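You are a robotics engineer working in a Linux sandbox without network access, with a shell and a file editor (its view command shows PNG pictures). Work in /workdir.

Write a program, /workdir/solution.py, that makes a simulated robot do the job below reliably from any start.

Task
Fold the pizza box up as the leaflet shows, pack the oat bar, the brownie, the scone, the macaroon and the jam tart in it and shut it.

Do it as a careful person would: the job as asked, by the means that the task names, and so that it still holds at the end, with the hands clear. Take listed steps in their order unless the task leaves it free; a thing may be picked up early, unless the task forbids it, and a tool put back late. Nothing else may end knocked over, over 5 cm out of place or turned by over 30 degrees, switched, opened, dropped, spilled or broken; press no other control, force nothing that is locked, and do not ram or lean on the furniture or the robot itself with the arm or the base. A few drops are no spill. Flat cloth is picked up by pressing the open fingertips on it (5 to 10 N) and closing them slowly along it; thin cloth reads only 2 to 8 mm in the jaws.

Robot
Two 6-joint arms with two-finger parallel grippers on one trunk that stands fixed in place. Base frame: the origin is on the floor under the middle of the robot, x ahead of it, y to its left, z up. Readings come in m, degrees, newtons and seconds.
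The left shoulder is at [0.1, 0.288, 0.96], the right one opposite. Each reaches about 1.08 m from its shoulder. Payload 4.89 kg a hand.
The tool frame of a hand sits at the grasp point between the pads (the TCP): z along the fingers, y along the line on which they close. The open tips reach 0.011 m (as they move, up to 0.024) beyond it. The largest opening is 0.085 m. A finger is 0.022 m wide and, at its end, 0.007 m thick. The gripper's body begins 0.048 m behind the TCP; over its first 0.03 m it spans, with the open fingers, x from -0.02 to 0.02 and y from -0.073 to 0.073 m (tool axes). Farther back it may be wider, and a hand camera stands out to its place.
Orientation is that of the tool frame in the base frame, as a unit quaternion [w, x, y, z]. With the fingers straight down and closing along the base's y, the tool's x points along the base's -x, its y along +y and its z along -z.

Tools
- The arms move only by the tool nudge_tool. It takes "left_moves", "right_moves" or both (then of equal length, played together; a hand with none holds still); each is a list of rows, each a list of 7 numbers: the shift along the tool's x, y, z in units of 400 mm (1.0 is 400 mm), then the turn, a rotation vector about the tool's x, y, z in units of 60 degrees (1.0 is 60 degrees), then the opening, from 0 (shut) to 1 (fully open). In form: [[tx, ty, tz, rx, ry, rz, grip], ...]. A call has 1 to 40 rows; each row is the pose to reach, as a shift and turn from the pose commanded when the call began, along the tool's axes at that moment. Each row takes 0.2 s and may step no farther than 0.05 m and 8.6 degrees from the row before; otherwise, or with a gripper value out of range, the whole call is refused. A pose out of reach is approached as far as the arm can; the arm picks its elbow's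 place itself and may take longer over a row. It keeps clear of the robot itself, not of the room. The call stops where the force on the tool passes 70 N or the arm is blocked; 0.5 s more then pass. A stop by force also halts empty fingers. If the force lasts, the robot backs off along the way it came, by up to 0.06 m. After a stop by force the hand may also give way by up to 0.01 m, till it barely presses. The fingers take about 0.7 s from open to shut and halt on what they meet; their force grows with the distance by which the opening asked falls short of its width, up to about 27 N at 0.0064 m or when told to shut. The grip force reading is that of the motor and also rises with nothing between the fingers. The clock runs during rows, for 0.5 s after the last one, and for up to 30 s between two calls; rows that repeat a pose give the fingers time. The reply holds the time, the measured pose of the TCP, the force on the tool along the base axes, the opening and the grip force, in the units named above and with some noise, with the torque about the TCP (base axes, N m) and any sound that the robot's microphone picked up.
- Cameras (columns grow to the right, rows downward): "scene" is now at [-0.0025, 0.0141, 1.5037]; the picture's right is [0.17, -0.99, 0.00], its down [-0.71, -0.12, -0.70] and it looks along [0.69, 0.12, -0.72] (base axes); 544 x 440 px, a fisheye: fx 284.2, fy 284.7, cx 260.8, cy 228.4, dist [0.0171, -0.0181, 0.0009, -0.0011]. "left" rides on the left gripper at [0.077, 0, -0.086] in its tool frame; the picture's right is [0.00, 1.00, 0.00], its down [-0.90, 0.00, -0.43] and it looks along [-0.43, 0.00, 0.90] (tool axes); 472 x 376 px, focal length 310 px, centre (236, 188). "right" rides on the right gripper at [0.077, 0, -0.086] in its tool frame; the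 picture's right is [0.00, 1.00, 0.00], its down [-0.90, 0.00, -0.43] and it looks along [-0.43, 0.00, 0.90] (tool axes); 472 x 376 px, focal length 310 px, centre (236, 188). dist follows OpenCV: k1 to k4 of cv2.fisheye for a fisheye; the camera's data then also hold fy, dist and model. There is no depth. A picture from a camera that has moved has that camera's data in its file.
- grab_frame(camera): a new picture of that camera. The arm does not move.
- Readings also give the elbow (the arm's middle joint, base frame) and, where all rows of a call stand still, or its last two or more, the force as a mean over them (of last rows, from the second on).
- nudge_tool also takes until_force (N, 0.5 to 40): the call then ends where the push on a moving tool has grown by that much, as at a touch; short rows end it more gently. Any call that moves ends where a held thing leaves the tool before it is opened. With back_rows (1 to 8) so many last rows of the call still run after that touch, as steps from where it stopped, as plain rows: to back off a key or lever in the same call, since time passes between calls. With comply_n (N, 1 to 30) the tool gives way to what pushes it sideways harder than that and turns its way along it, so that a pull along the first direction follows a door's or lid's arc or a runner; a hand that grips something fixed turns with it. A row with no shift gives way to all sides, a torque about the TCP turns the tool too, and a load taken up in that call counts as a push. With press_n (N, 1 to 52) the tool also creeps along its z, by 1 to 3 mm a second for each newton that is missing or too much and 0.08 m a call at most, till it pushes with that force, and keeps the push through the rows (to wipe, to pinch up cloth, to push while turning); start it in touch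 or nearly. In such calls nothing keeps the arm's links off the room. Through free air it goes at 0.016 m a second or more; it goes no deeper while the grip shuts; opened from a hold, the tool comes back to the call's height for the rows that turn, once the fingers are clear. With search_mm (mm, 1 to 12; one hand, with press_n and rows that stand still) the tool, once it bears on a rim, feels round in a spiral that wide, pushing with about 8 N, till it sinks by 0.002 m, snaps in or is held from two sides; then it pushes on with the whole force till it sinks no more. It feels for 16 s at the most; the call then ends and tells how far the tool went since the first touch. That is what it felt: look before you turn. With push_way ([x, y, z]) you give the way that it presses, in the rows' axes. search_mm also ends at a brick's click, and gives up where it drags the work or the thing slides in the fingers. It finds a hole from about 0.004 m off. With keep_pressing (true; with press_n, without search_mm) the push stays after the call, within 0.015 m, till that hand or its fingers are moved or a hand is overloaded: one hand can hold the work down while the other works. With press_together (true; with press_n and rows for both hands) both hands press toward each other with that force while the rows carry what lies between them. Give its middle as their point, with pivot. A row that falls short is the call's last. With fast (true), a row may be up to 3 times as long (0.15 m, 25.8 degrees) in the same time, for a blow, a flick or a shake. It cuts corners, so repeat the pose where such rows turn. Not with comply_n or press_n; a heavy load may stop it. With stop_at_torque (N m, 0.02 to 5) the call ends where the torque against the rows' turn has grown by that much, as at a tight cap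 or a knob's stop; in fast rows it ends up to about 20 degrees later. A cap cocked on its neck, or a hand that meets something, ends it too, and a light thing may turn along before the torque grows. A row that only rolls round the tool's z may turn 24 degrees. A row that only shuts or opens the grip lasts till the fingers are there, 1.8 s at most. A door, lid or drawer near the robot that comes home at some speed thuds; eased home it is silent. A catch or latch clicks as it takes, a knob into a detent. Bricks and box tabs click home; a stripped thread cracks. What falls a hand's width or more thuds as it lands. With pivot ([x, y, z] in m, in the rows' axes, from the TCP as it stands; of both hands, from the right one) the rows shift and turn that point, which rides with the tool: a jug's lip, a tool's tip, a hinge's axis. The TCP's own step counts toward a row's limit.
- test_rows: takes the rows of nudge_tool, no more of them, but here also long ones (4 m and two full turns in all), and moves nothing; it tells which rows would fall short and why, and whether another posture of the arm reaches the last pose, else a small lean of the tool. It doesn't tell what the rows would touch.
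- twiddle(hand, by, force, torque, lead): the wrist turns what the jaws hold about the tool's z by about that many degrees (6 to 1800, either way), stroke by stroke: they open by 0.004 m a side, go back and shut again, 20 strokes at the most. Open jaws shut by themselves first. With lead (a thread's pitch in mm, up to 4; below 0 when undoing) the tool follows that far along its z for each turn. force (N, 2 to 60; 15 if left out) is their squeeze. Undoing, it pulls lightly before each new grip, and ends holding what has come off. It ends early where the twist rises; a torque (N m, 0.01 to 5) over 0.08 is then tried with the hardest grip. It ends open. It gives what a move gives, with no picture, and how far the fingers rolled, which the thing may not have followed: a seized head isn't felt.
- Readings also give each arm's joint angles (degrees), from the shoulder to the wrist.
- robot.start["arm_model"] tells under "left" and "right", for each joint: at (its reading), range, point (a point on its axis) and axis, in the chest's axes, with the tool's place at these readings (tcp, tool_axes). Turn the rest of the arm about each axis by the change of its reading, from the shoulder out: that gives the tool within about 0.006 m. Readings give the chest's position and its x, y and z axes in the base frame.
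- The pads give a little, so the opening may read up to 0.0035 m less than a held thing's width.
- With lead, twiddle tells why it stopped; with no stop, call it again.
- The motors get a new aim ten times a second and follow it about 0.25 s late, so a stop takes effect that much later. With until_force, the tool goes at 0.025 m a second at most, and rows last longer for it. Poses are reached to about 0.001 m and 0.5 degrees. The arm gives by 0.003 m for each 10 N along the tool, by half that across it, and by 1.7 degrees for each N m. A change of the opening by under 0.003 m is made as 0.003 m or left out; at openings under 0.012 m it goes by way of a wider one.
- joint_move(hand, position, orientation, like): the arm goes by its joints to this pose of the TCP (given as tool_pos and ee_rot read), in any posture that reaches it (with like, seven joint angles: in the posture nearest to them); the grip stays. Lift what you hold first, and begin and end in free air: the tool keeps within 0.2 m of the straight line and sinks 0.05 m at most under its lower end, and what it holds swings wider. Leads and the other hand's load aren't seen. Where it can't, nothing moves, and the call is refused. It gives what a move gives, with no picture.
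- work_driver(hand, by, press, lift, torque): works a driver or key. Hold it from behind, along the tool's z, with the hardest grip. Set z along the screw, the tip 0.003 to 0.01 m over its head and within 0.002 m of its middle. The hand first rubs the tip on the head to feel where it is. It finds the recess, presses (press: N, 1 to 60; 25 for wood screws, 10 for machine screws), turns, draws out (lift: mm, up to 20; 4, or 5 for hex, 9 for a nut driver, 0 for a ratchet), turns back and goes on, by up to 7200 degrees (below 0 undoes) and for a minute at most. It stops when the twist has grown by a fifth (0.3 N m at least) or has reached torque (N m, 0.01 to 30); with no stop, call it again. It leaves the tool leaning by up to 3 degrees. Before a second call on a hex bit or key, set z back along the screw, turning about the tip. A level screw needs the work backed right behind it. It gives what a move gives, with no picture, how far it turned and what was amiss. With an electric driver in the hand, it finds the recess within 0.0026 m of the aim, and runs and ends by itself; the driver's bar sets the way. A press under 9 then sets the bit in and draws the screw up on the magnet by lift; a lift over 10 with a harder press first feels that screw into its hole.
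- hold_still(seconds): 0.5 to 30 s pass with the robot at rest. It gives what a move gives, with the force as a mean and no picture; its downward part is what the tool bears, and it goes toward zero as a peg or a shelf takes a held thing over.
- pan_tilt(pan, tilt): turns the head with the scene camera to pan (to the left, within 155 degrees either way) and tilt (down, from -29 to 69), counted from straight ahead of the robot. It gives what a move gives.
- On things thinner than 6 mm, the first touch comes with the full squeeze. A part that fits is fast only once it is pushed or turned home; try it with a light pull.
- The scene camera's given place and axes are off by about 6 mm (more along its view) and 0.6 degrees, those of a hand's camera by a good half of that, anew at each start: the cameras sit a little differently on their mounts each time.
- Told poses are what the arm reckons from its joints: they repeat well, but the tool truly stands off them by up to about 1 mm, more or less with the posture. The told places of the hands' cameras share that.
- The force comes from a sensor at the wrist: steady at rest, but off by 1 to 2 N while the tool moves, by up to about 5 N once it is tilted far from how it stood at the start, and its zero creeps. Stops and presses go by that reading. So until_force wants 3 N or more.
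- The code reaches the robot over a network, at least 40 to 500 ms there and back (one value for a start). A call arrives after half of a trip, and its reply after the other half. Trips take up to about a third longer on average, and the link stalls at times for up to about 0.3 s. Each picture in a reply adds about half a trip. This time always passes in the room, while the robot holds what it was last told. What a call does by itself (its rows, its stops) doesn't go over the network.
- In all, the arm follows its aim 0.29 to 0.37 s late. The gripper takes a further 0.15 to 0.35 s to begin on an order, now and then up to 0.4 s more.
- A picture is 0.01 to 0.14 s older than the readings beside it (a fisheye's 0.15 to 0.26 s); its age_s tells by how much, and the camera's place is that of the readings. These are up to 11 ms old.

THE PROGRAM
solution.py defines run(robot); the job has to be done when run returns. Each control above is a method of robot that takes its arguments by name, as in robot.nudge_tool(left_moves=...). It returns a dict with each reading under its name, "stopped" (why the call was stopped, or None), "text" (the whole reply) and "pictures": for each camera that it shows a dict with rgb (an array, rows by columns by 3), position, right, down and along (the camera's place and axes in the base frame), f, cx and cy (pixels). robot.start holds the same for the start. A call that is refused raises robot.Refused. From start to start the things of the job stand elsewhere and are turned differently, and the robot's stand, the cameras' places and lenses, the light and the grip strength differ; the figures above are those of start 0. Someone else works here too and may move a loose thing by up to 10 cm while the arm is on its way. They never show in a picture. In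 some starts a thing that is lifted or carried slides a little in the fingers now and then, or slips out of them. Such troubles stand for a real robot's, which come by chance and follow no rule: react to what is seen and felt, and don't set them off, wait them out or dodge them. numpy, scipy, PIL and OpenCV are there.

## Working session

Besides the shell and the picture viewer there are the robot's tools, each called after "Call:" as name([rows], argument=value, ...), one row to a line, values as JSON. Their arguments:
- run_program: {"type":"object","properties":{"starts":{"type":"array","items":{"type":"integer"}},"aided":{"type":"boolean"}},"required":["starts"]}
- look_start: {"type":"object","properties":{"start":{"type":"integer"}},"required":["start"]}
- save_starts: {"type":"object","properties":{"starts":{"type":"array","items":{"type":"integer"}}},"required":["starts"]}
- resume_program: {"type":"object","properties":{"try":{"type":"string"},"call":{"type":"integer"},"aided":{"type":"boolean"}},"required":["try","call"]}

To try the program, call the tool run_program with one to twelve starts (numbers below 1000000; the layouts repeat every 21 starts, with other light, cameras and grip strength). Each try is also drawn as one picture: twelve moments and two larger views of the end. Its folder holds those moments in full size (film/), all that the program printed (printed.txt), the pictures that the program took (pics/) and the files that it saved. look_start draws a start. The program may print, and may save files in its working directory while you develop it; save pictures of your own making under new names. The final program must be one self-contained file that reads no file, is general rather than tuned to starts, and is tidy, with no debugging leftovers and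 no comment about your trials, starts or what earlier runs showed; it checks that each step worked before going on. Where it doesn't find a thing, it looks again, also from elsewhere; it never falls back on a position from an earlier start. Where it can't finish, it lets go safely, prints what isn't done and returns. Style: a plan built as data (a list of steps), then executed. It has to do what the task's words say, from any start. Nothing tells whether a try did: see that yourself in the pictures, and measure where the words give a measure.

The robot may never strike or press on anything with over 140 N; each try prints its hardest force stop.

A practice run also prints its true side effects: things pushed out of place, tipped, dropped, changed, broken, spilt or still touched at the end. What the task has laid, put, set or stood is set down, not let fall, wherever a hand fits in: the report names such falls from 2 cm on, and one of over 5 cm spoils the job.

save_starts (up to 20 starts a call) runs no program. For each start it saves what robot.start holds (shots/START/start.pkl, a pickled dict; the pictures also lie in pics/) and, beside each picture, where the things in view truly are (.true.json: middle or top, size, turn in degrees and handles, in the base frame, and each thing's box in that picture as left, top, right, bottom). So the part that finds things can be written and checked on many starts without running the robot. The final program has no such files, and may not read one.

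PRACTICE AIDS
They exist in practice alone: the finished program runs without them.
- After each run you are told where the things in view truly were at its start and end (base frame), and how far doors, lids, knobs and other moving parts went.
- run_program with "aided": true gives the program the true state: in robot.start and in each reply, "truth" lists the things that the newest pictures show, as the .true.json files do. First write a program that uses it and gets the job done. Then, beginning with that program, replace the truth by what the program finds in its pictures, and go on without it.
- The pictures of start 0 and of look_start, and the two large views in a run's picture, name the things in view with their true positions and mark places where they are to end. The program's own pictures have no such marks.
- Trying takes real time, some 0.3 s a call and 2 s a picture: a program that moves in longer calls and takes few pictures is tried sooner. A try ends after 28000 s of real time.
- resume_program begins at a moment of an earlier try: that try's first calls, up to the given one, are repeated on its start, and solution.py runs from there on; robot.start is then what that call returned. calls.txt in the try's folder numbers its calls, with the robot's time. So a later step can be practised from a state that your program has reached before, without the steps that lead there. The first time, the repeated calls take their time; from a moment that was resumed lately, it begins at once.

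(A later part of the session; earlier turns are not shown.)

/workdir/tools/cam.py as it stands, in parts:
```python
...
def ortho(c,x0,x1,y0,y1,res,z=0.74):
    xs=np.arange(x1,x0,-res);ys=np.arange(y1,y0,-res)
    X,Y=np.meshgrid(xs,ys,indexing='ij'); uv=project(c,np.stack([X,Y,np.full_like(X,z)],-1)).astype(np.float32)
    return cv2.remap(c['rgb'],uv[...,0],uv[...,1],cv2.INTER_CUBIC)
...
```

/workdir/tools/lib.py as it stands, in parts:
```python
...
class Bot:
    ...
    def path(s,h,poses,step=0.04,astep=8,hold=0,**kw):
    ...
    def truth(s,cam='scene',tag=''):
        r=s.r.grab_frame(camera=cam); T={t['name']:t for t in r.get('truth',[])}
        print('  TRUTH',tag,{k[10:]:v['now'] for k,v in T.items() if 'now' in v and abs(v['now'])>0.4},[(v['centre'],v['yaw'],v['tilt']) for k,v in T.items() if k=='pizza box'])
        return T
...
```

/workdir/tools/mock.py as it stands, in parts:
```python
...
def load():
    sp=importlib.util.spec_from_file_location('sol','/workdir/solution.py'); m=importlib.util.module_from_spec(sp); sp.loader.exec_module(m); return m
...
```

```bash
cd /workdir && cat src/dev.py src/exp.py build.sh tools/mock.py tools/m1.py tools/cam.py
```

```text
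# ---- development aids
NAMES={n:'pizza box '+n.replace('near wing','right lid wing').replace('far wing','left lid wing').replace('near','right').replace('far','left').replace('flap','lid flap') for n in PANELS if n!='base'}
SHORT={n:''.join(w[0] for w in n.split()) for n in NAMES}; SHORT.update({'far wing':'fwg','near wing':'nwg','flap':'flap','lid':'lid'})
SEEN={}
def note(*a): print(' ',*[np.round(x,4) if isinstance(x,(np.ndarray,float)) else x for x in a])
def probe(cell,cam='scene',tag='',adopt=False):
    r=cell.rig.robot.grab_frame(camera=cam)
    if 'truth' not in r: return {}
    T={t['name']:t for t in r['truth']}
    ch={SHORT[n]:round(T[k]['now']) for n,k in NAMES.items() if k in T and abs(T[k]['now']-SEEN.get(n,0))>0.8}
    SEEN.update({n:T[k]['now'] for n,k in NAMES.items() if k in T and SHORT[n] in ch})
    b=T.get('pizza box'); print('   T%.0f'%cell.rig.reading.get('t',0),tag,ch,(b['centre'][:2],b['yaw'],b['tilt']) if b else '','hold',cell.holder and cell.rig.force(cell.holder))
    if adopt: adopt_truth(cell,T)
    return T
def adopt_truth(cell,T):
    M={'pizza box':('centre',0,0),'pizza box right side':('pivot',-0.0915,0),'pizza box left side':('pivot',0.0915,0),'pizza box front wall':('pivot',0,0.0965),'pizza box back wall':('pivot',0,-0.0965)}
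    A=np.array([v[1:] for k,v in M.items() if k in T]); B=np.array([T[k][v[0]][:2] for k,v in M.items() if k in T])
    ang={**(cell.carton.angles if cell.carton else {}),**{n:T[k]['now'] for n,k in NAMES.items() if k in T}}
    if len(A)<2:
        cell.carton=cell.carton.folded(ang); return
    a,b=A-A.mean(0),B-B.mean(0); psi=math.degrees(math.atan2((a[:,0]*b[:,1]-a[:,1]*b[:,0]).sum(),(a*b).sum()))
    cell.carton=Carton([*(B.mean(0)-turn(Z,psi)[:2,:2]@A.mean(0)),0.74],psi,ang)
def setup10(robot,c,psi,ang,holder=None):
    cell=Cell(robot); cell.table=0.74; cell.edge=(np.array([0.59,0,0.74]),X); cell.carton=Carton([*c,0.74],psi,ang); cell.holder=holder; SEEN.update(ang)
    cell.fixtures={'leaflet':Block(np.array([0.983,-0.011,0.888]),turn(Z,-92),np.array([0.21,0.0575,0.148])),'board':Block(np.array([0.807,0.406,0.758]),turn(Z,-104),np.array([0.0825,0.13,0.018]))}
    for h in HANDS:
        g=cell.rig.aim[h].grip; cell.rig.aim[h]=cell.rig.aim[h].opened(0.5 if h==holder else 0 if g<0.02 else g)
    return cell
def extra(rig): return [l[:100] for l in rig.reading['text'].split('\n') if not l.startswith(('t:','left_','right_','chest','head','left joints','right joints'))]
def run(robot):
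    ang={n:90 for n in('near side','far side','inner wall','wall top','front wall','near front ear','far front ear','flap')}; ang.update({'near back ear':80,'far back ear':80,'near wing':84,'far wing':84})
    cell=setup10(robot,[0.65,0.029],-1,ang,'left'); rig=cell.rig
    probe(cell,adopt=True)
    for name,s,e in (('near back ear',-1,-1),('far back ear',1,-1)):
        fold_ear(cell,name,[(0,-e*0.02),(-s*0.02,-e*0.035),(0,0)]); probe(cell,'right',adopt=True)
    raise_lid(cell,[(0,0.02),(0,0.04)]); probe(cell,adopt=True)
    cell.let_go()
    shut_lid(cell)
#!/bin/sh
cd /workdir/src; cat a_core.py b_model.py c_motion.py d_fold.py e_lid.py dev.py exp.py > ../solution.py; python3 -m py_compile ../solution.py
import numpy as np, pickle, sys, time, importlib.util
from scipy.spatial.transform import Rotation as Rot
def load():
    sp=importlib.util.spec_from_file_location('sol','/workdir/solution.py'); m=importlib.util.module_from_spec(sp); sp.loader.exec_module(m); return m
class Mock:
    class Refused(Exception): pass
    def __init__(s,start=10,poses=None):
        s.start=pickle.load(open(f'/workdir/shots/{start}/start.pkl','rb')); s.t=0; s.n=0; s.P={}; s.f={'left':[0,0,0],'right':[0,0,0]}
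        for h in('left','right'):
            w,x,y,z=s.start[h+'_ee_rot']; s.P[h]=[np.array(s.start[h+'_tool_pos']),Rot.from_quat([x,y,z,w]).as_matrix(),1.0]
        if poses:
            s.P.update({h:list(v) for h,v in poses.items()}); s.start={**s.start,**s.read()}
    def read(s,stopped=None):
        r={'t':s.t,'stopped':stopped,'text':'','pictures':{}}; s.n+=1
        for h,(p,R,g) in s.P.items():
            x,y,z,w=Rot.from_matrix(R).as_quat(); r.update({h+'_tool_pos':list(p),h+'_ee_rot':[w,x,y,z],h+'_force':s.f[h],h+'_moment':[0,0,0],h+'_gripper_width':max(g*0.085,0.003),h+'_finger_force':0,h+'_joint angles':[0]*7})
        return r
    def nudge_tool(s,left_moves=None,right_moves=None,until_force=None,press_n=None,**kw):
        for h,rows in(('left',left_moves),('right',right_moves)):
            if not rows: continue
            assert len(rows)<=40; p0,R0,_=s.P[h]; p,R=p0,R0
            for r in rows[:max(1,len(rows)//2)] if until_force else rows:
                q=p0+R0@np.array(r[:3])*0.4; Q=R0@Rot.from_rotvec(np.array(r[3:6])*60,degrees=True).as_matrix()
                assert np.linalg.norm(q-p)<0.05 and Rot.from_matrix(R.T@Q).magnitude()<np.radians(8.6) and 0<=r[6]<=1,(r,np.linalg.norm(q-p))
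                p,R=q,Q; s.t+=0.2
            s.P[h]=[p,R,r[6]]; s.f[h]=[0,0,press_n or 0]
        s.t+=0.8; return s.read('touch' if until_force else None)
    def hold_still(s,seconds): s.t+=seconds; return s.read()
    def grab_frame(s,camera): return s.read()
    def pan_tilt(s,**k): return s.read()
import sys; sys.path.insert(0,'/workdir/tools')
from mock import *
S=load(); X,Y,Z=np.eye(3)
r=Mock(10,{'right':(np.array([0.64,-0.32,0.85]),S.axes(-Z,Y),0),'left':(np.array([0.647,-0.152,0.765]),S.axes(S.leaning(Y,25),Y),0.5)})
tog=S.Cell.together
def t2(self,*a):
    t=time.time(); o=tog(self,*a); h=self.holder; P=self.rig.aim[h]
    print('  >',o.hand,o.poses[1].R[:,2].round(2),'| holder',h,(self.carton.frame('')[0].T@(self.held_at()-self.carton.centre)).round(3)[:2],P.R[:,2].round(2),'cpu %.1f'%(time.time()-t)); return o
S.Cell.together=t2
S.probe=lambda *a,**k:{}; pass
t=time.time(); S.run(r); print('sim',r.t,'calls',r.n,'cpu',time.time()-t)
import numpy as np, cv2, json, pickle
from PIL import Image
def project(c,P):
    P=np.asarray(P,float); d=P-np.asarray(c['position'])
    x=d@np.asarray(c['right']);y=d@np.asarray(c['down']);z=d@np.asarray(c['along'])
    if c.get('model')=='fisheye':
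        r=np.hypot(x,y)+1e-12; th=np.arctan2(r,z); k=c['dist']; t2=th*th
        td=th*(1+t2*(k[0]+t2*(k[1]+t2*(k[2]+t2*k[3]))))
        return np.stack([c['cx']+c['f']*td*x/r,c['cy']+c['fy']*td*y/r],-1)
    z=np.maximum(z,1e-6)
    return np.stack([c['cx']+c['f']*x/z,c['cy']+c['f']*y/z],-1)
def load(p):
    p=p[:-4] if p.endswith('.png') else p
    c=json.load(open(p+'.json')); c['rgb']=np.array(Image.open(p+'.png').convert('RGB')); return c
def ortho(c,x0,x1,y0,y1,res,z=0.74):
    xs=np.arange(x1,x0,-res);ys=np.arange(y1,y0,-res)
    X,Y=np.meshgrid(xs,ys,indexing='ij'); uv=project(c,np.stack([X,Y,np.full_like(X,z)],-1)).astype(np.float32)
    return cv2.remap(c['rgb'],uv[...,0],uv[...,1],cv2.INTER_CUBIC)
def truth(i):
    T={}
    for c in ['scene','left','right']:
        for t in json.load(open(f'/workdir/shots/{i}/pics/000_{c}.true.json'))['things']: T[t['name']]=t
    return T
```

```bash
cd /workdir && ls view runs runs/004_start10/pics | head -120; cat tools/mont.py
```

```text
runs:
002_start1
004_start10
005_start18
006_start10
007_start10
008_start10
009_start10
010_start10
011_start10
012_start10
013_start10
014_start10
015_start10
016_start10
017_start10
018_start10
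019_start10
020_start10
021_start10
022_start10
023_start10
024_start10
025_start10
026_start10
027_start10
028_start10
029_start10
030_start10
031_start10
032_start10
033_start10

runs/004_start10/pics:
000_left.json
000_left.png
000_right.json
000_right.png
000_scene.json
000_scene.png
002_right.json
002_right.png
005_right.json
005_right.png
007_right.json
007_right.png
010_right.json
010_right.png
012_right.json
012_right.png
016_right.json
016_right.png
018_right.json
018_right.png
021_right.json
021_right.png
023_right.json
023_right.png

view:
a.png
b.png
c.png
import sys
from PIL import Image, ImageDraw
def mont(files,out,cols=3,scale=1.0,flip=False):
    ims=[]
    for f in files:
        im=Image.open(f).convert('RGB')
        if flip and 'scene' not in f and 'film' not in f: im=im.rotate(180)
        im=im.resize((int(im.width*scale),int(im.height*scale)),Image.LANCZOS)
        ImageDraw.Draw(im).text((3,3),f.split('/')[-1][:-4],fill=(255,255,0))
        ims.append(im)
    w=max(i.width for i in ims);h=max(i.height for i in ims)
    W=Image.new('RGB',(w*cols,h*((len(ims)+cols-1)//cols)))
    for k,im in enumerate(ims): W.paste(im,(w*(k%cols),h*(k//cols)))
    W.save(out)
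if __name__=='__main__':
    mont(sys.argv[5:],sys.argv[1],int(sys.argv[2]),float(sys.argv[3]),sys.argv[4]=='1')
```

View /workdir/start0/pics/000_scene.png

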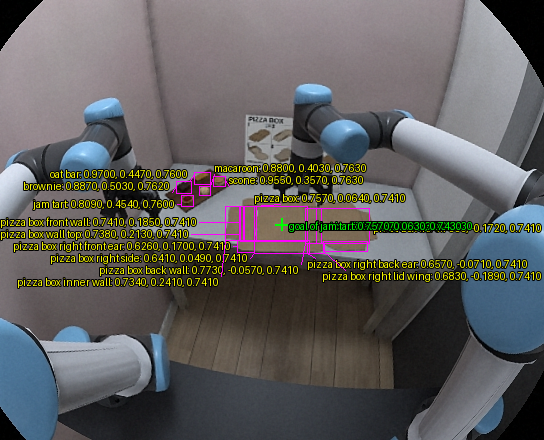

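```bash
cd /workdir && python3 tools/mont.py view/a.png 3 1.0 0 runs/004_start10/pics/0{02,05,07,10,12,16,18,21,23}_right.png
```

```text
(no output)
```

View /workdir/view/a.png

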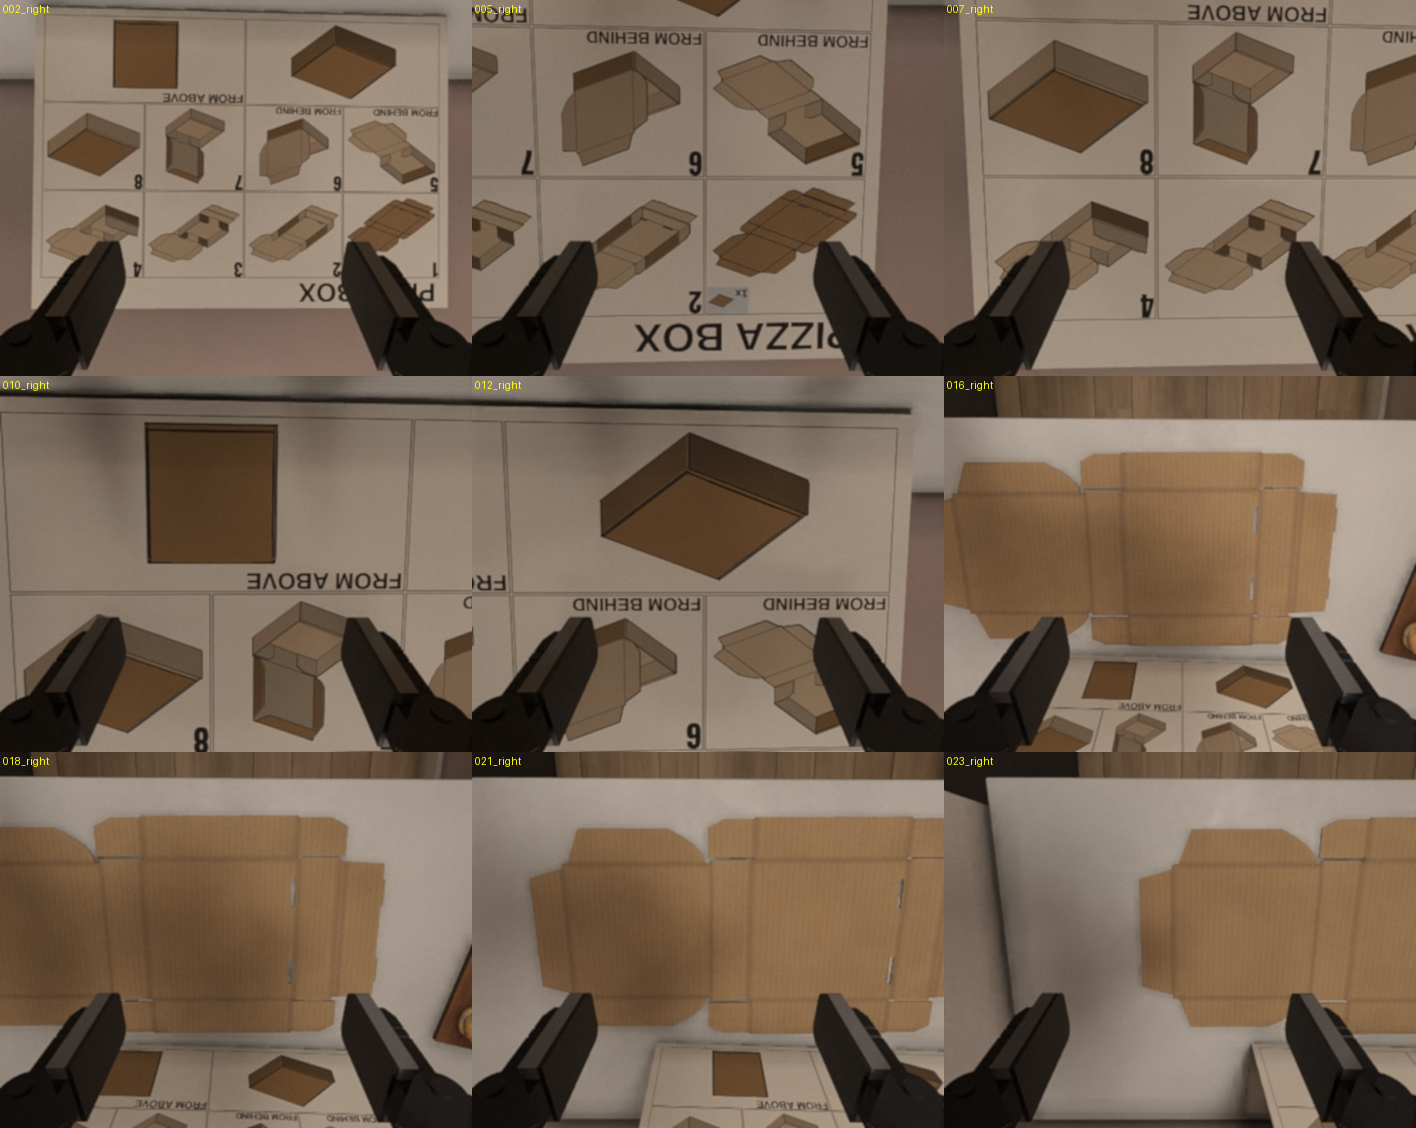

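```bash
cd /workdir && python3 - <<'E'
import json
d=json.load(open('shots/10/pics/000_scene.true.json'))
print([k for k in d]); 
for t in d['things']:
    if t['name'] in('pizza box','pizza box lid','pizza box back wall','oat bar','scone') or 'pizza' not in t['name']: print(t)
E
ls runs/033_start10 runs/033_start10/pics runs/032_start10/pics | grep -v json | tr '\n' ' '; tail -5 runs/033_start10/calls.txt | cut -c1-200
```

```text
['time_s', 'things']
{'name': 'pizza box', 'centre': [0.763, 0.003, 0.741], 'size': [0.183, 0.193, 0.003], 'yaw': -180.0, 'tilt': 0, 'foot_top_z': [0.74, 0.743], 'box': [289, 222, 344, 266]}
{'name': 'oat bar', 'centre': [0.866, 0.435, 0.76], 'size': [0.066, 0.036, 0.02], 'yaw': -18.0, 'tilt': 0, 'foot_top_z': [0.75, 0.77], 'box': [212, 196, 229, 209]}
{'name': 'brownie', 'centre': [0.769, 0.458, 0.762], 'size': [0.046, 0.046, 0.024], 'yaw': -98.0, 'tilt': 0, 'foot_top_z': [0.75, 0.774], 'box': [198, 209, 213, 222]}
{'name': 'scone', 'centre': [0.883, 0.345, 0.763], 'size': [0.05, 0.051, 0.025], 'yaw': -84.0, 'tilt': 0, 'foot_top_z': [0.75, 0.775], 'box': [235, 199, 248, 209]}
{'name': 'macaroon', 'centre': [0.797, 0.363, 0.763], 'size': [0.044, 0.044, 0.026], 'yaw': 166.0, 'tilt': 0, 'foot_top_z': [0.75, 0.776], 'box': [225, 211, 236, 221]}
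{'name': 'jam tart', 'centre': [0.712, 0.386, 0.76], 'size': [0.049, 0.049, 0.02], 'yaw': 166.0, 'tilt': 0, 'foot_top_z': [0.75, 0.769], 'box': [211, 223, 223, 235]}
{'name': 'pizza box back wall', 'centre': [0.764, -0.119, 0.741], 'moves': 'turns', 'axis': [-1.0, -0.01, 0.0], 'pivot': [0.764, -0.094, 0.741], 'now': -0.0, 'shut_open': [90.0, 0.0], 'box': [342, 230, 357, 268]}
{'name': 'pizza box lid', 'centre': [0.765, -0.236, 0.741], 'moves': 'turns', 'axis': [-1.0, -0.01, 0.0], 'pivot': [0.764, -0.144, 0.741], 'now': 0.0, 'shut_open': [90.0, 0.0], 'box': [355, 233, 404, 278]}
{'name': 'serving board', 'centre': [0.807, 0.406, 0.745], 'size': [0.165, 0.26, 0.01], 'yaw': -104.0, 'tilt': 0, 'foot_top_z': [0.74, 0.75], 'box': [187, 192, 254, 243]}
runs/032_start10/pics: 325_scene.png 326_scene.png 334_scene.png 348_scene.png 351_scene.png 354_scene.png 370_scene.png 373_scene.png 376_scene.png 385_scene.png 388_scene.png 391_scene.png 401_scene.png 403_scene.png 406_scene.png  runs/033_start10: calls.txt film film.png pics printed.txt solution.py  runs/033_start10/pics: 397_scene.png 398_scene.png 409_scene.png 414_right.png 425_scene.png 430_right.png 440_scene.png 442_scene.png 445_scene.png 455_scene.png 457_scene.png 459_scene.png 461_scene.png 463_scene.png 465_scene.png 467_scene.png 469_scene.png 471_scene.png 474_scene.png 476_scene.png 412 1045.8 s hold_still
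413 1048.6 s nudge_tool
414 1048.8 s grab_frame
415 1059.5 s hold_still
416 1059.7 s grab_frame
```

```bash
cd /workdir && python3 tools/mont.py view/a.png 3 1.0 0 runs/033_start10/pics/{414_right,430_right,445_scene}.png runs/033_start10/film/$(ls runs/033_start10/film | sed -n 6p) runs/033_start10/pics/476_scene.png $(ls runs/030_start10/pics/*_{left,right}.png 2>/dev/null | tail -1); ls runs/033_start10/film; stat -c '%y %n' runs/033_start10/solution.py runs/033_start10/printed.txt runs/028_start10/solution.py runs/028_start10/printed.txt
```

```text
00_688s.png
01_767s.png
02_861s.png
03_865s.png
04_924s.png
05_966s.png
06_1013s.png
07_1018s.png
08_1022s.png
09_1027s.png
10_1049s.png
11_1060s.png
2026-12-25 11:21:46.503587080 +0000 runs/033_start10/solution.py
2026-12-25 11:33:53.286269148 +0000 runs/033_start10/printed.txt
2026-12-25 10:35:32.862572899 +0000 runs/028_start10/solution.py
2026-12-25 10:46:14.358132473 +0000 runs/028_start10/printed.txt
```

View /workdir/view/a.png

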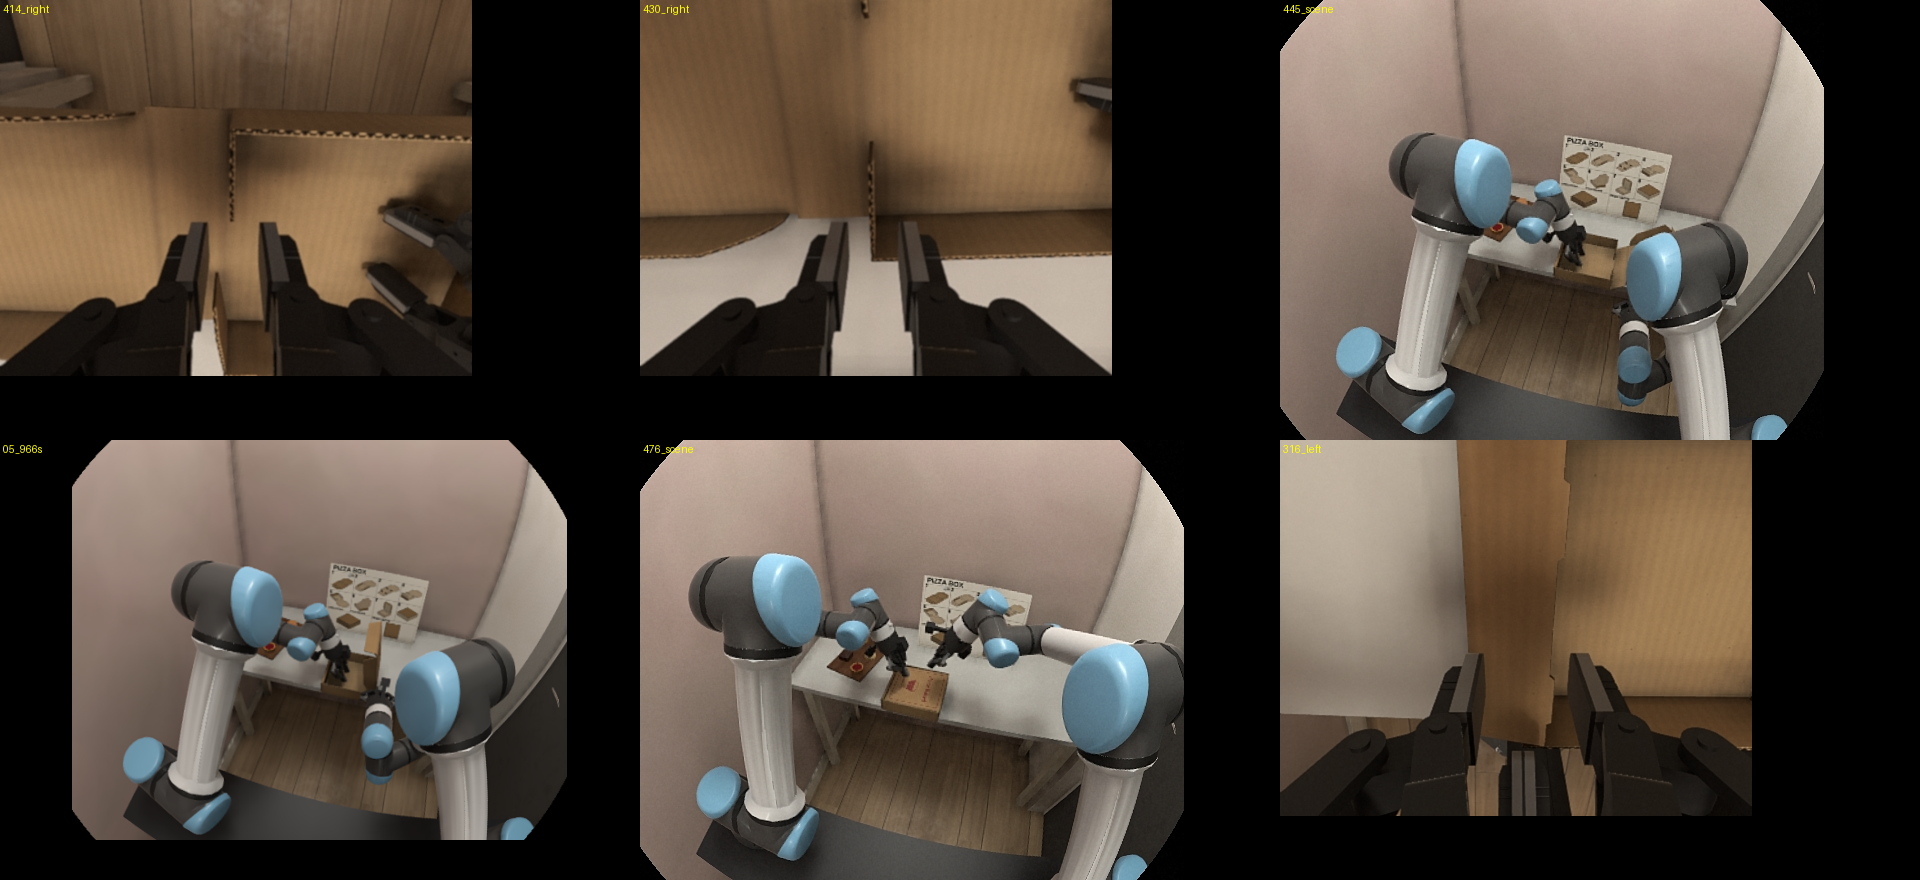

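```bash
cd /workdir && python3 - <<'E'
import pickle,numpy as np,sys
sys.path.insert(0,'tools'); from cam import *
for i in range(21):
    s=pickle.load(open(f'shots/{i}/start.pkl','rb')); T=truth(i)
    g=lambda n:(np.round(T[n]['centre'][:2],2).tolist(),T[n]['yaw']) if n in T else None
    lf=[n for n in T if 'leaf' in n]
    print(i,np.round(s['left_tool_pos'],2),np.round(s['right_tool_pos'],2),s['head pan, tilt'],g('pizza box'),g('serving board'),g(lf[0]) if lf else None)
E
python3 tools/mont.py view/a.png 3 1.0 0 shots/{3,14,16,20,24,35}/pics/000_scene.png
```

```text
0 [0.41 0.38 1.05] [0.56 0.   1.03] [9.6, 45.8] ([0.76, 0.06], -173.0) None None
1 [0.53 0.42 0.98] [ 0.56 -0.02  0.99] [17.7, 46.5] ([0.71, 0.07], -179.0) None None
2 [0.47 0.44 0.98] [ 0.56 -0.03  0.99] [-7.7, 28.9] ([0.77, 0.08], 171.0) None None
3 [0.55 0.11 0.97] [ 0.58 -0.4   1.01] [-2.1, 24.4] ([0.63, -0.38], 150.0) None ([0.82, -0.58], -135.0)
4 [0.44 0.34 1.07] [ 0.59 -0.1   1.02] [7.5, 41.9] ([0.79, 0.0], 173.0) None None
5 [0.5  0.5  1.08] [ 0.6  -0.08  1.01] [7.1, 39.0] ([0.78, 0.04], -175.0) None None
6 [0.56 0.45 0.97] [ 0.56 -0.07  1.07] [12.8, 42.6] ([0.77, 0.06], 178.0) ([0.86, 0.47], 128.0) None
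7 [0.4  0.4  1.06] [ 0.56 -0.    1.07] [15.6, 43.9] ([0.72, 0.02], 174.0) None None
8 [0.55 0.5  1.  ] [ 0.56 -0.01  1.02] [11.9, 42.2] ([0.75, 0.09], -174.0) ([0.86, 0.45], -42.0) None
9 [0.48 0.43 0.99] [ 0.56 -0.07  1.05] [15.4, 42.7] ([0.78, 0.02], 168.0) None None
10 [0.49 0.37 1.05] [ 0.55 -0.09  1.07] [15.4, 44.0] ([0.76, 0.0], -180.0) ([0.81, 0.41], -104.0) None
11 [0.55 0.38 1.  ] [ 0.56 -0.07  1.05] [-11.1, 32.9] ([0.83, -0.02], 155.0) ([0.87, 0.39], -144.0) None
12 [0.5  0.47 1.05] [ 0.56 -0.02  1.05] [20.8, 49.6] ([0.72, 0.06], -165.0) ([0.76, 0.39], 110.0) None
13 [0.44 0.47 1.04] [0.56 0.02 1.02] [21.7, 22.7] ([0.73, 0.08], 179.0) None None
14 [ 0.64 -0.02  1.  ] [ 0.47 -0.47  0.98] [-22.7, 46.5] ([0.57, -0.53], 137.0) None ([0.69, -0.7], -135.0)
15 [0.42 0.37 1.04] [ 0.56 -0.05  1.  ] [19.8, 19.3] ([0.76, 0.1], 179.0) None None
16 [0.55 0.12 1.08] [ 0.66 -0.41  1.05] [-24.2, 27.5] ([0.71, -0.38], 134.0) None ([0.82, -0.57], -135.0)
17 [0.41 0.46 1.01] [ 0.56 -0.    1.07] [13.1, 43.5] ([0.75, 0.06], -179.0) None None
18 [0.47 0.47 1.01] [0.56 0.03 1.06] [9.2, 40.2] ([0.77, 0.01], 179.0) None None
19 [0.52 0.45 1.04] [ 0.56 -0.04  1.05] [20.0, 44.2] ([0.76, 0.05], -173.0) None None
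20 [0.56 0.08 1.07] [ 0.65 -0.48  1.02] [-36.0, 49.7] ([0.63, -0.38], 142.0) None ([0.75, -0.64], -135.0)
```

View /workdir/view/a.png

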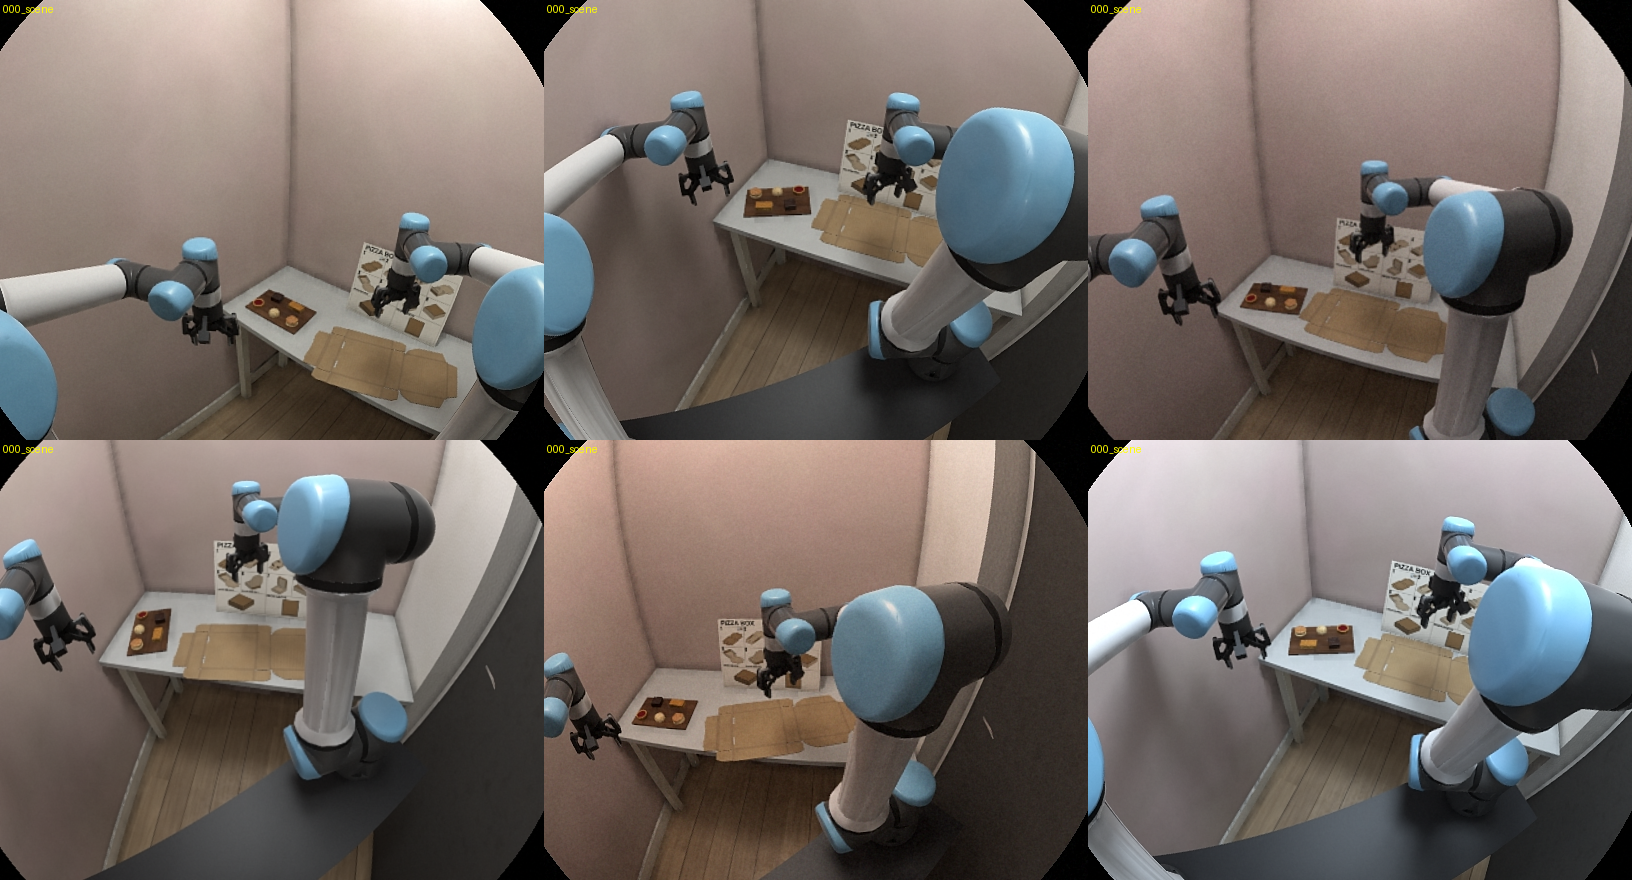

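```bash
cd /workdir && python3 - <<'E'
import pickle,numpy as np,sys
sys.path.insert(0,'tools'); from cam import *
s=pickle.load(open('shots/10/start.pkl','rb'))
for c,p in s['pictures'].items(): print(c,{k:(v if k!='rgb' else (type(v),v.shape,v.dtype)) for k,v in p.items()})
S={}
for i in range(40):
    for n,t in truth(i).items():
        if 'size' in t: S.setdefault(n,set()).add(tuple(t['size'])+(t['foot_top_z'][0],))
print(S)
ims=[]
for i in (0,2,6,11,12,13,3,14,16,20,24,36):
    c=load(f'shots/{i}/pics/000_scene'); o=ortho(c,0.1,1.3,-1.1,0.9,0.005); cv2.putText(o,str(i),(5,15),0,0.5,(255,255,0)); ims.append(o[:240,:400])
Image.fromarray(np.vstack([np.hstack(ims[k:k+4]) for k in(0,4,8)])).save('view/a.png')
E
```

```text
scene {'position': array([-0.0028,  0.0229,  1.5063]), 'right': array([ 0.2659, -0.964 ,  0.    ]), 'down': array([-0.6701, -0.1849, -0.7189]), 'along': array([ 0.693 ,  0.1912, -0.6951]), 'f': 284.2, 'cx': 260.8, 'cy': 228.4, 'fy': 284.7, 'dist': array([ 0.0171, -0.0181,  0.0009, -0.0011]), 'model': 'fisheye', 'age_s': 0.184, 'rgb': (<class 'numpy.ndarray'>, (440, 544, 3), dtype('uint8'))}
right {'position': array([ 0.4775, -0.0895,  1.1533]), 'right': array([-0.0012,  1.    , -0.0034]), 'down': array([0.9048, 0.0026, 0.4257]), 'along': array([ 0.4257, -0.0026, -0.9048]), 'f': 309.6, 'cx': 236.0, 'cy': 188.0, 'age_s': 0.105, 'rgb': (<class 'numpy.ndarray'>, (376, 472, 3), dtype('uint8'))}
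left {'position': array([0.4085, 0.3657, 1.1384]), 'right': array([ 7.0e-04,  1.0e+00, -1.3e-03]), 'down': array([ 9.032e-01, -1.000e-04,  4.292e-01]), 'along': array([ 0.4292, -0.0014, -0.9032]), 'f': 309.6, 'cx': 236.0, 'cy': 188.0, 'age_s': 0.11, 'rgb': (<class 'numpy.ndarray'>, (376, 472, 3), dtype('uint8'))}Traceback (most recent call last):
  File "<stdin>", line 8, in <module>
KeyError: 'foot_top_z'
```

View /workdir/view/a.png

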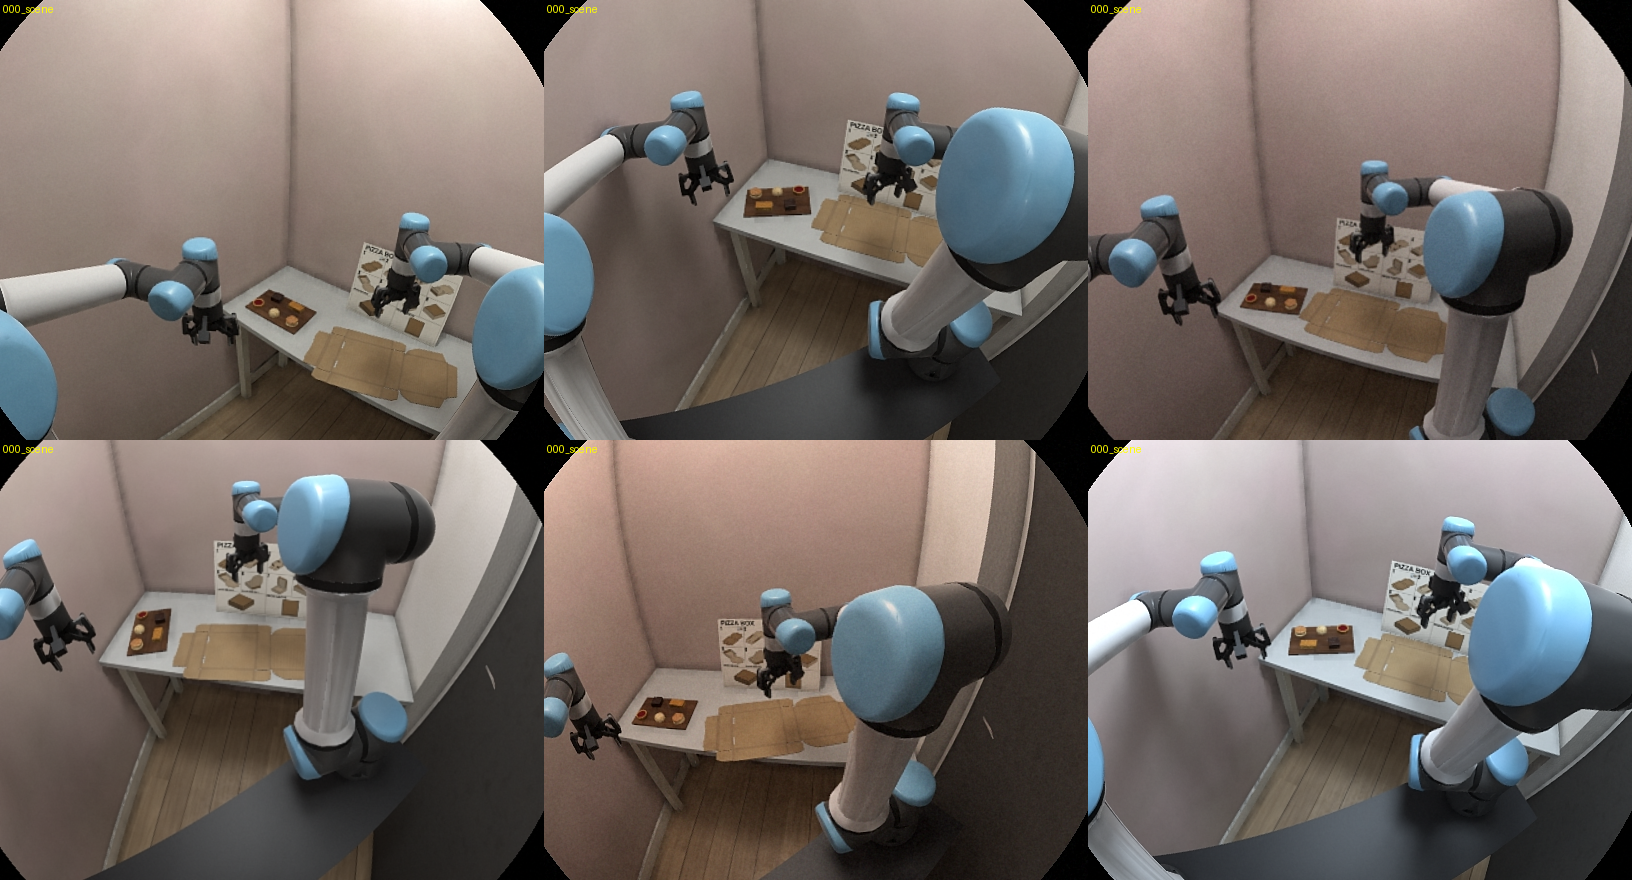

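```bash
cd /workdir && python3 - <<'E'
import pickle,numpy as np,sys
sys.path.insert(0,'tools'); from cam import *
S={}
for i in range(40):
    for n,t in truth(i).items():
        if 'size' in t: S.setdefault(n,set()).add(tuple(t['size'])+(t.get('foot_top_z',[0])[0],))
print(S)
ims=[]
for i in (0,2,6,11,12,13,3,14,16,20,24,36):
    c=load(f'shots/{i}/pics/000_scene'); o=ortho(c,0.1,1.3,-1.1,0.9,0.005); cv2.putText(o,str(i),(5,15),0,0.5,(255,255,0)); ims.append(o[:240,:400])
Image.fromarray(np.vstack([np.hstack(ims[k:k+4]) for k in(0,4,8)])).save('view/a.png')
E
```

```text
{'pizza box': {(0.183, 0.193, 0.003, 0.74)}, 'oat bar': {(0.066, 0.036, 0.02, 0.75)}, 'pizza box inside': {(0.156, 0.156, 0)}, 'brownie': {(0.046, 0.046, 0.024, 0.75)}, 'scone': {(0.05, 0.051, 0.025, 0.75)}, 'macaroon': {(0.044, 0.044, 0.026, 0.75)}, 'jam tart': {(0.049, 0.049, 0.02, 0.75)}, 'leaflet': {(0.42, 0.115, 0.296, 0.74)}, 'serving board': {(0.165, 0.26, 0.01, 0.74)}}
```

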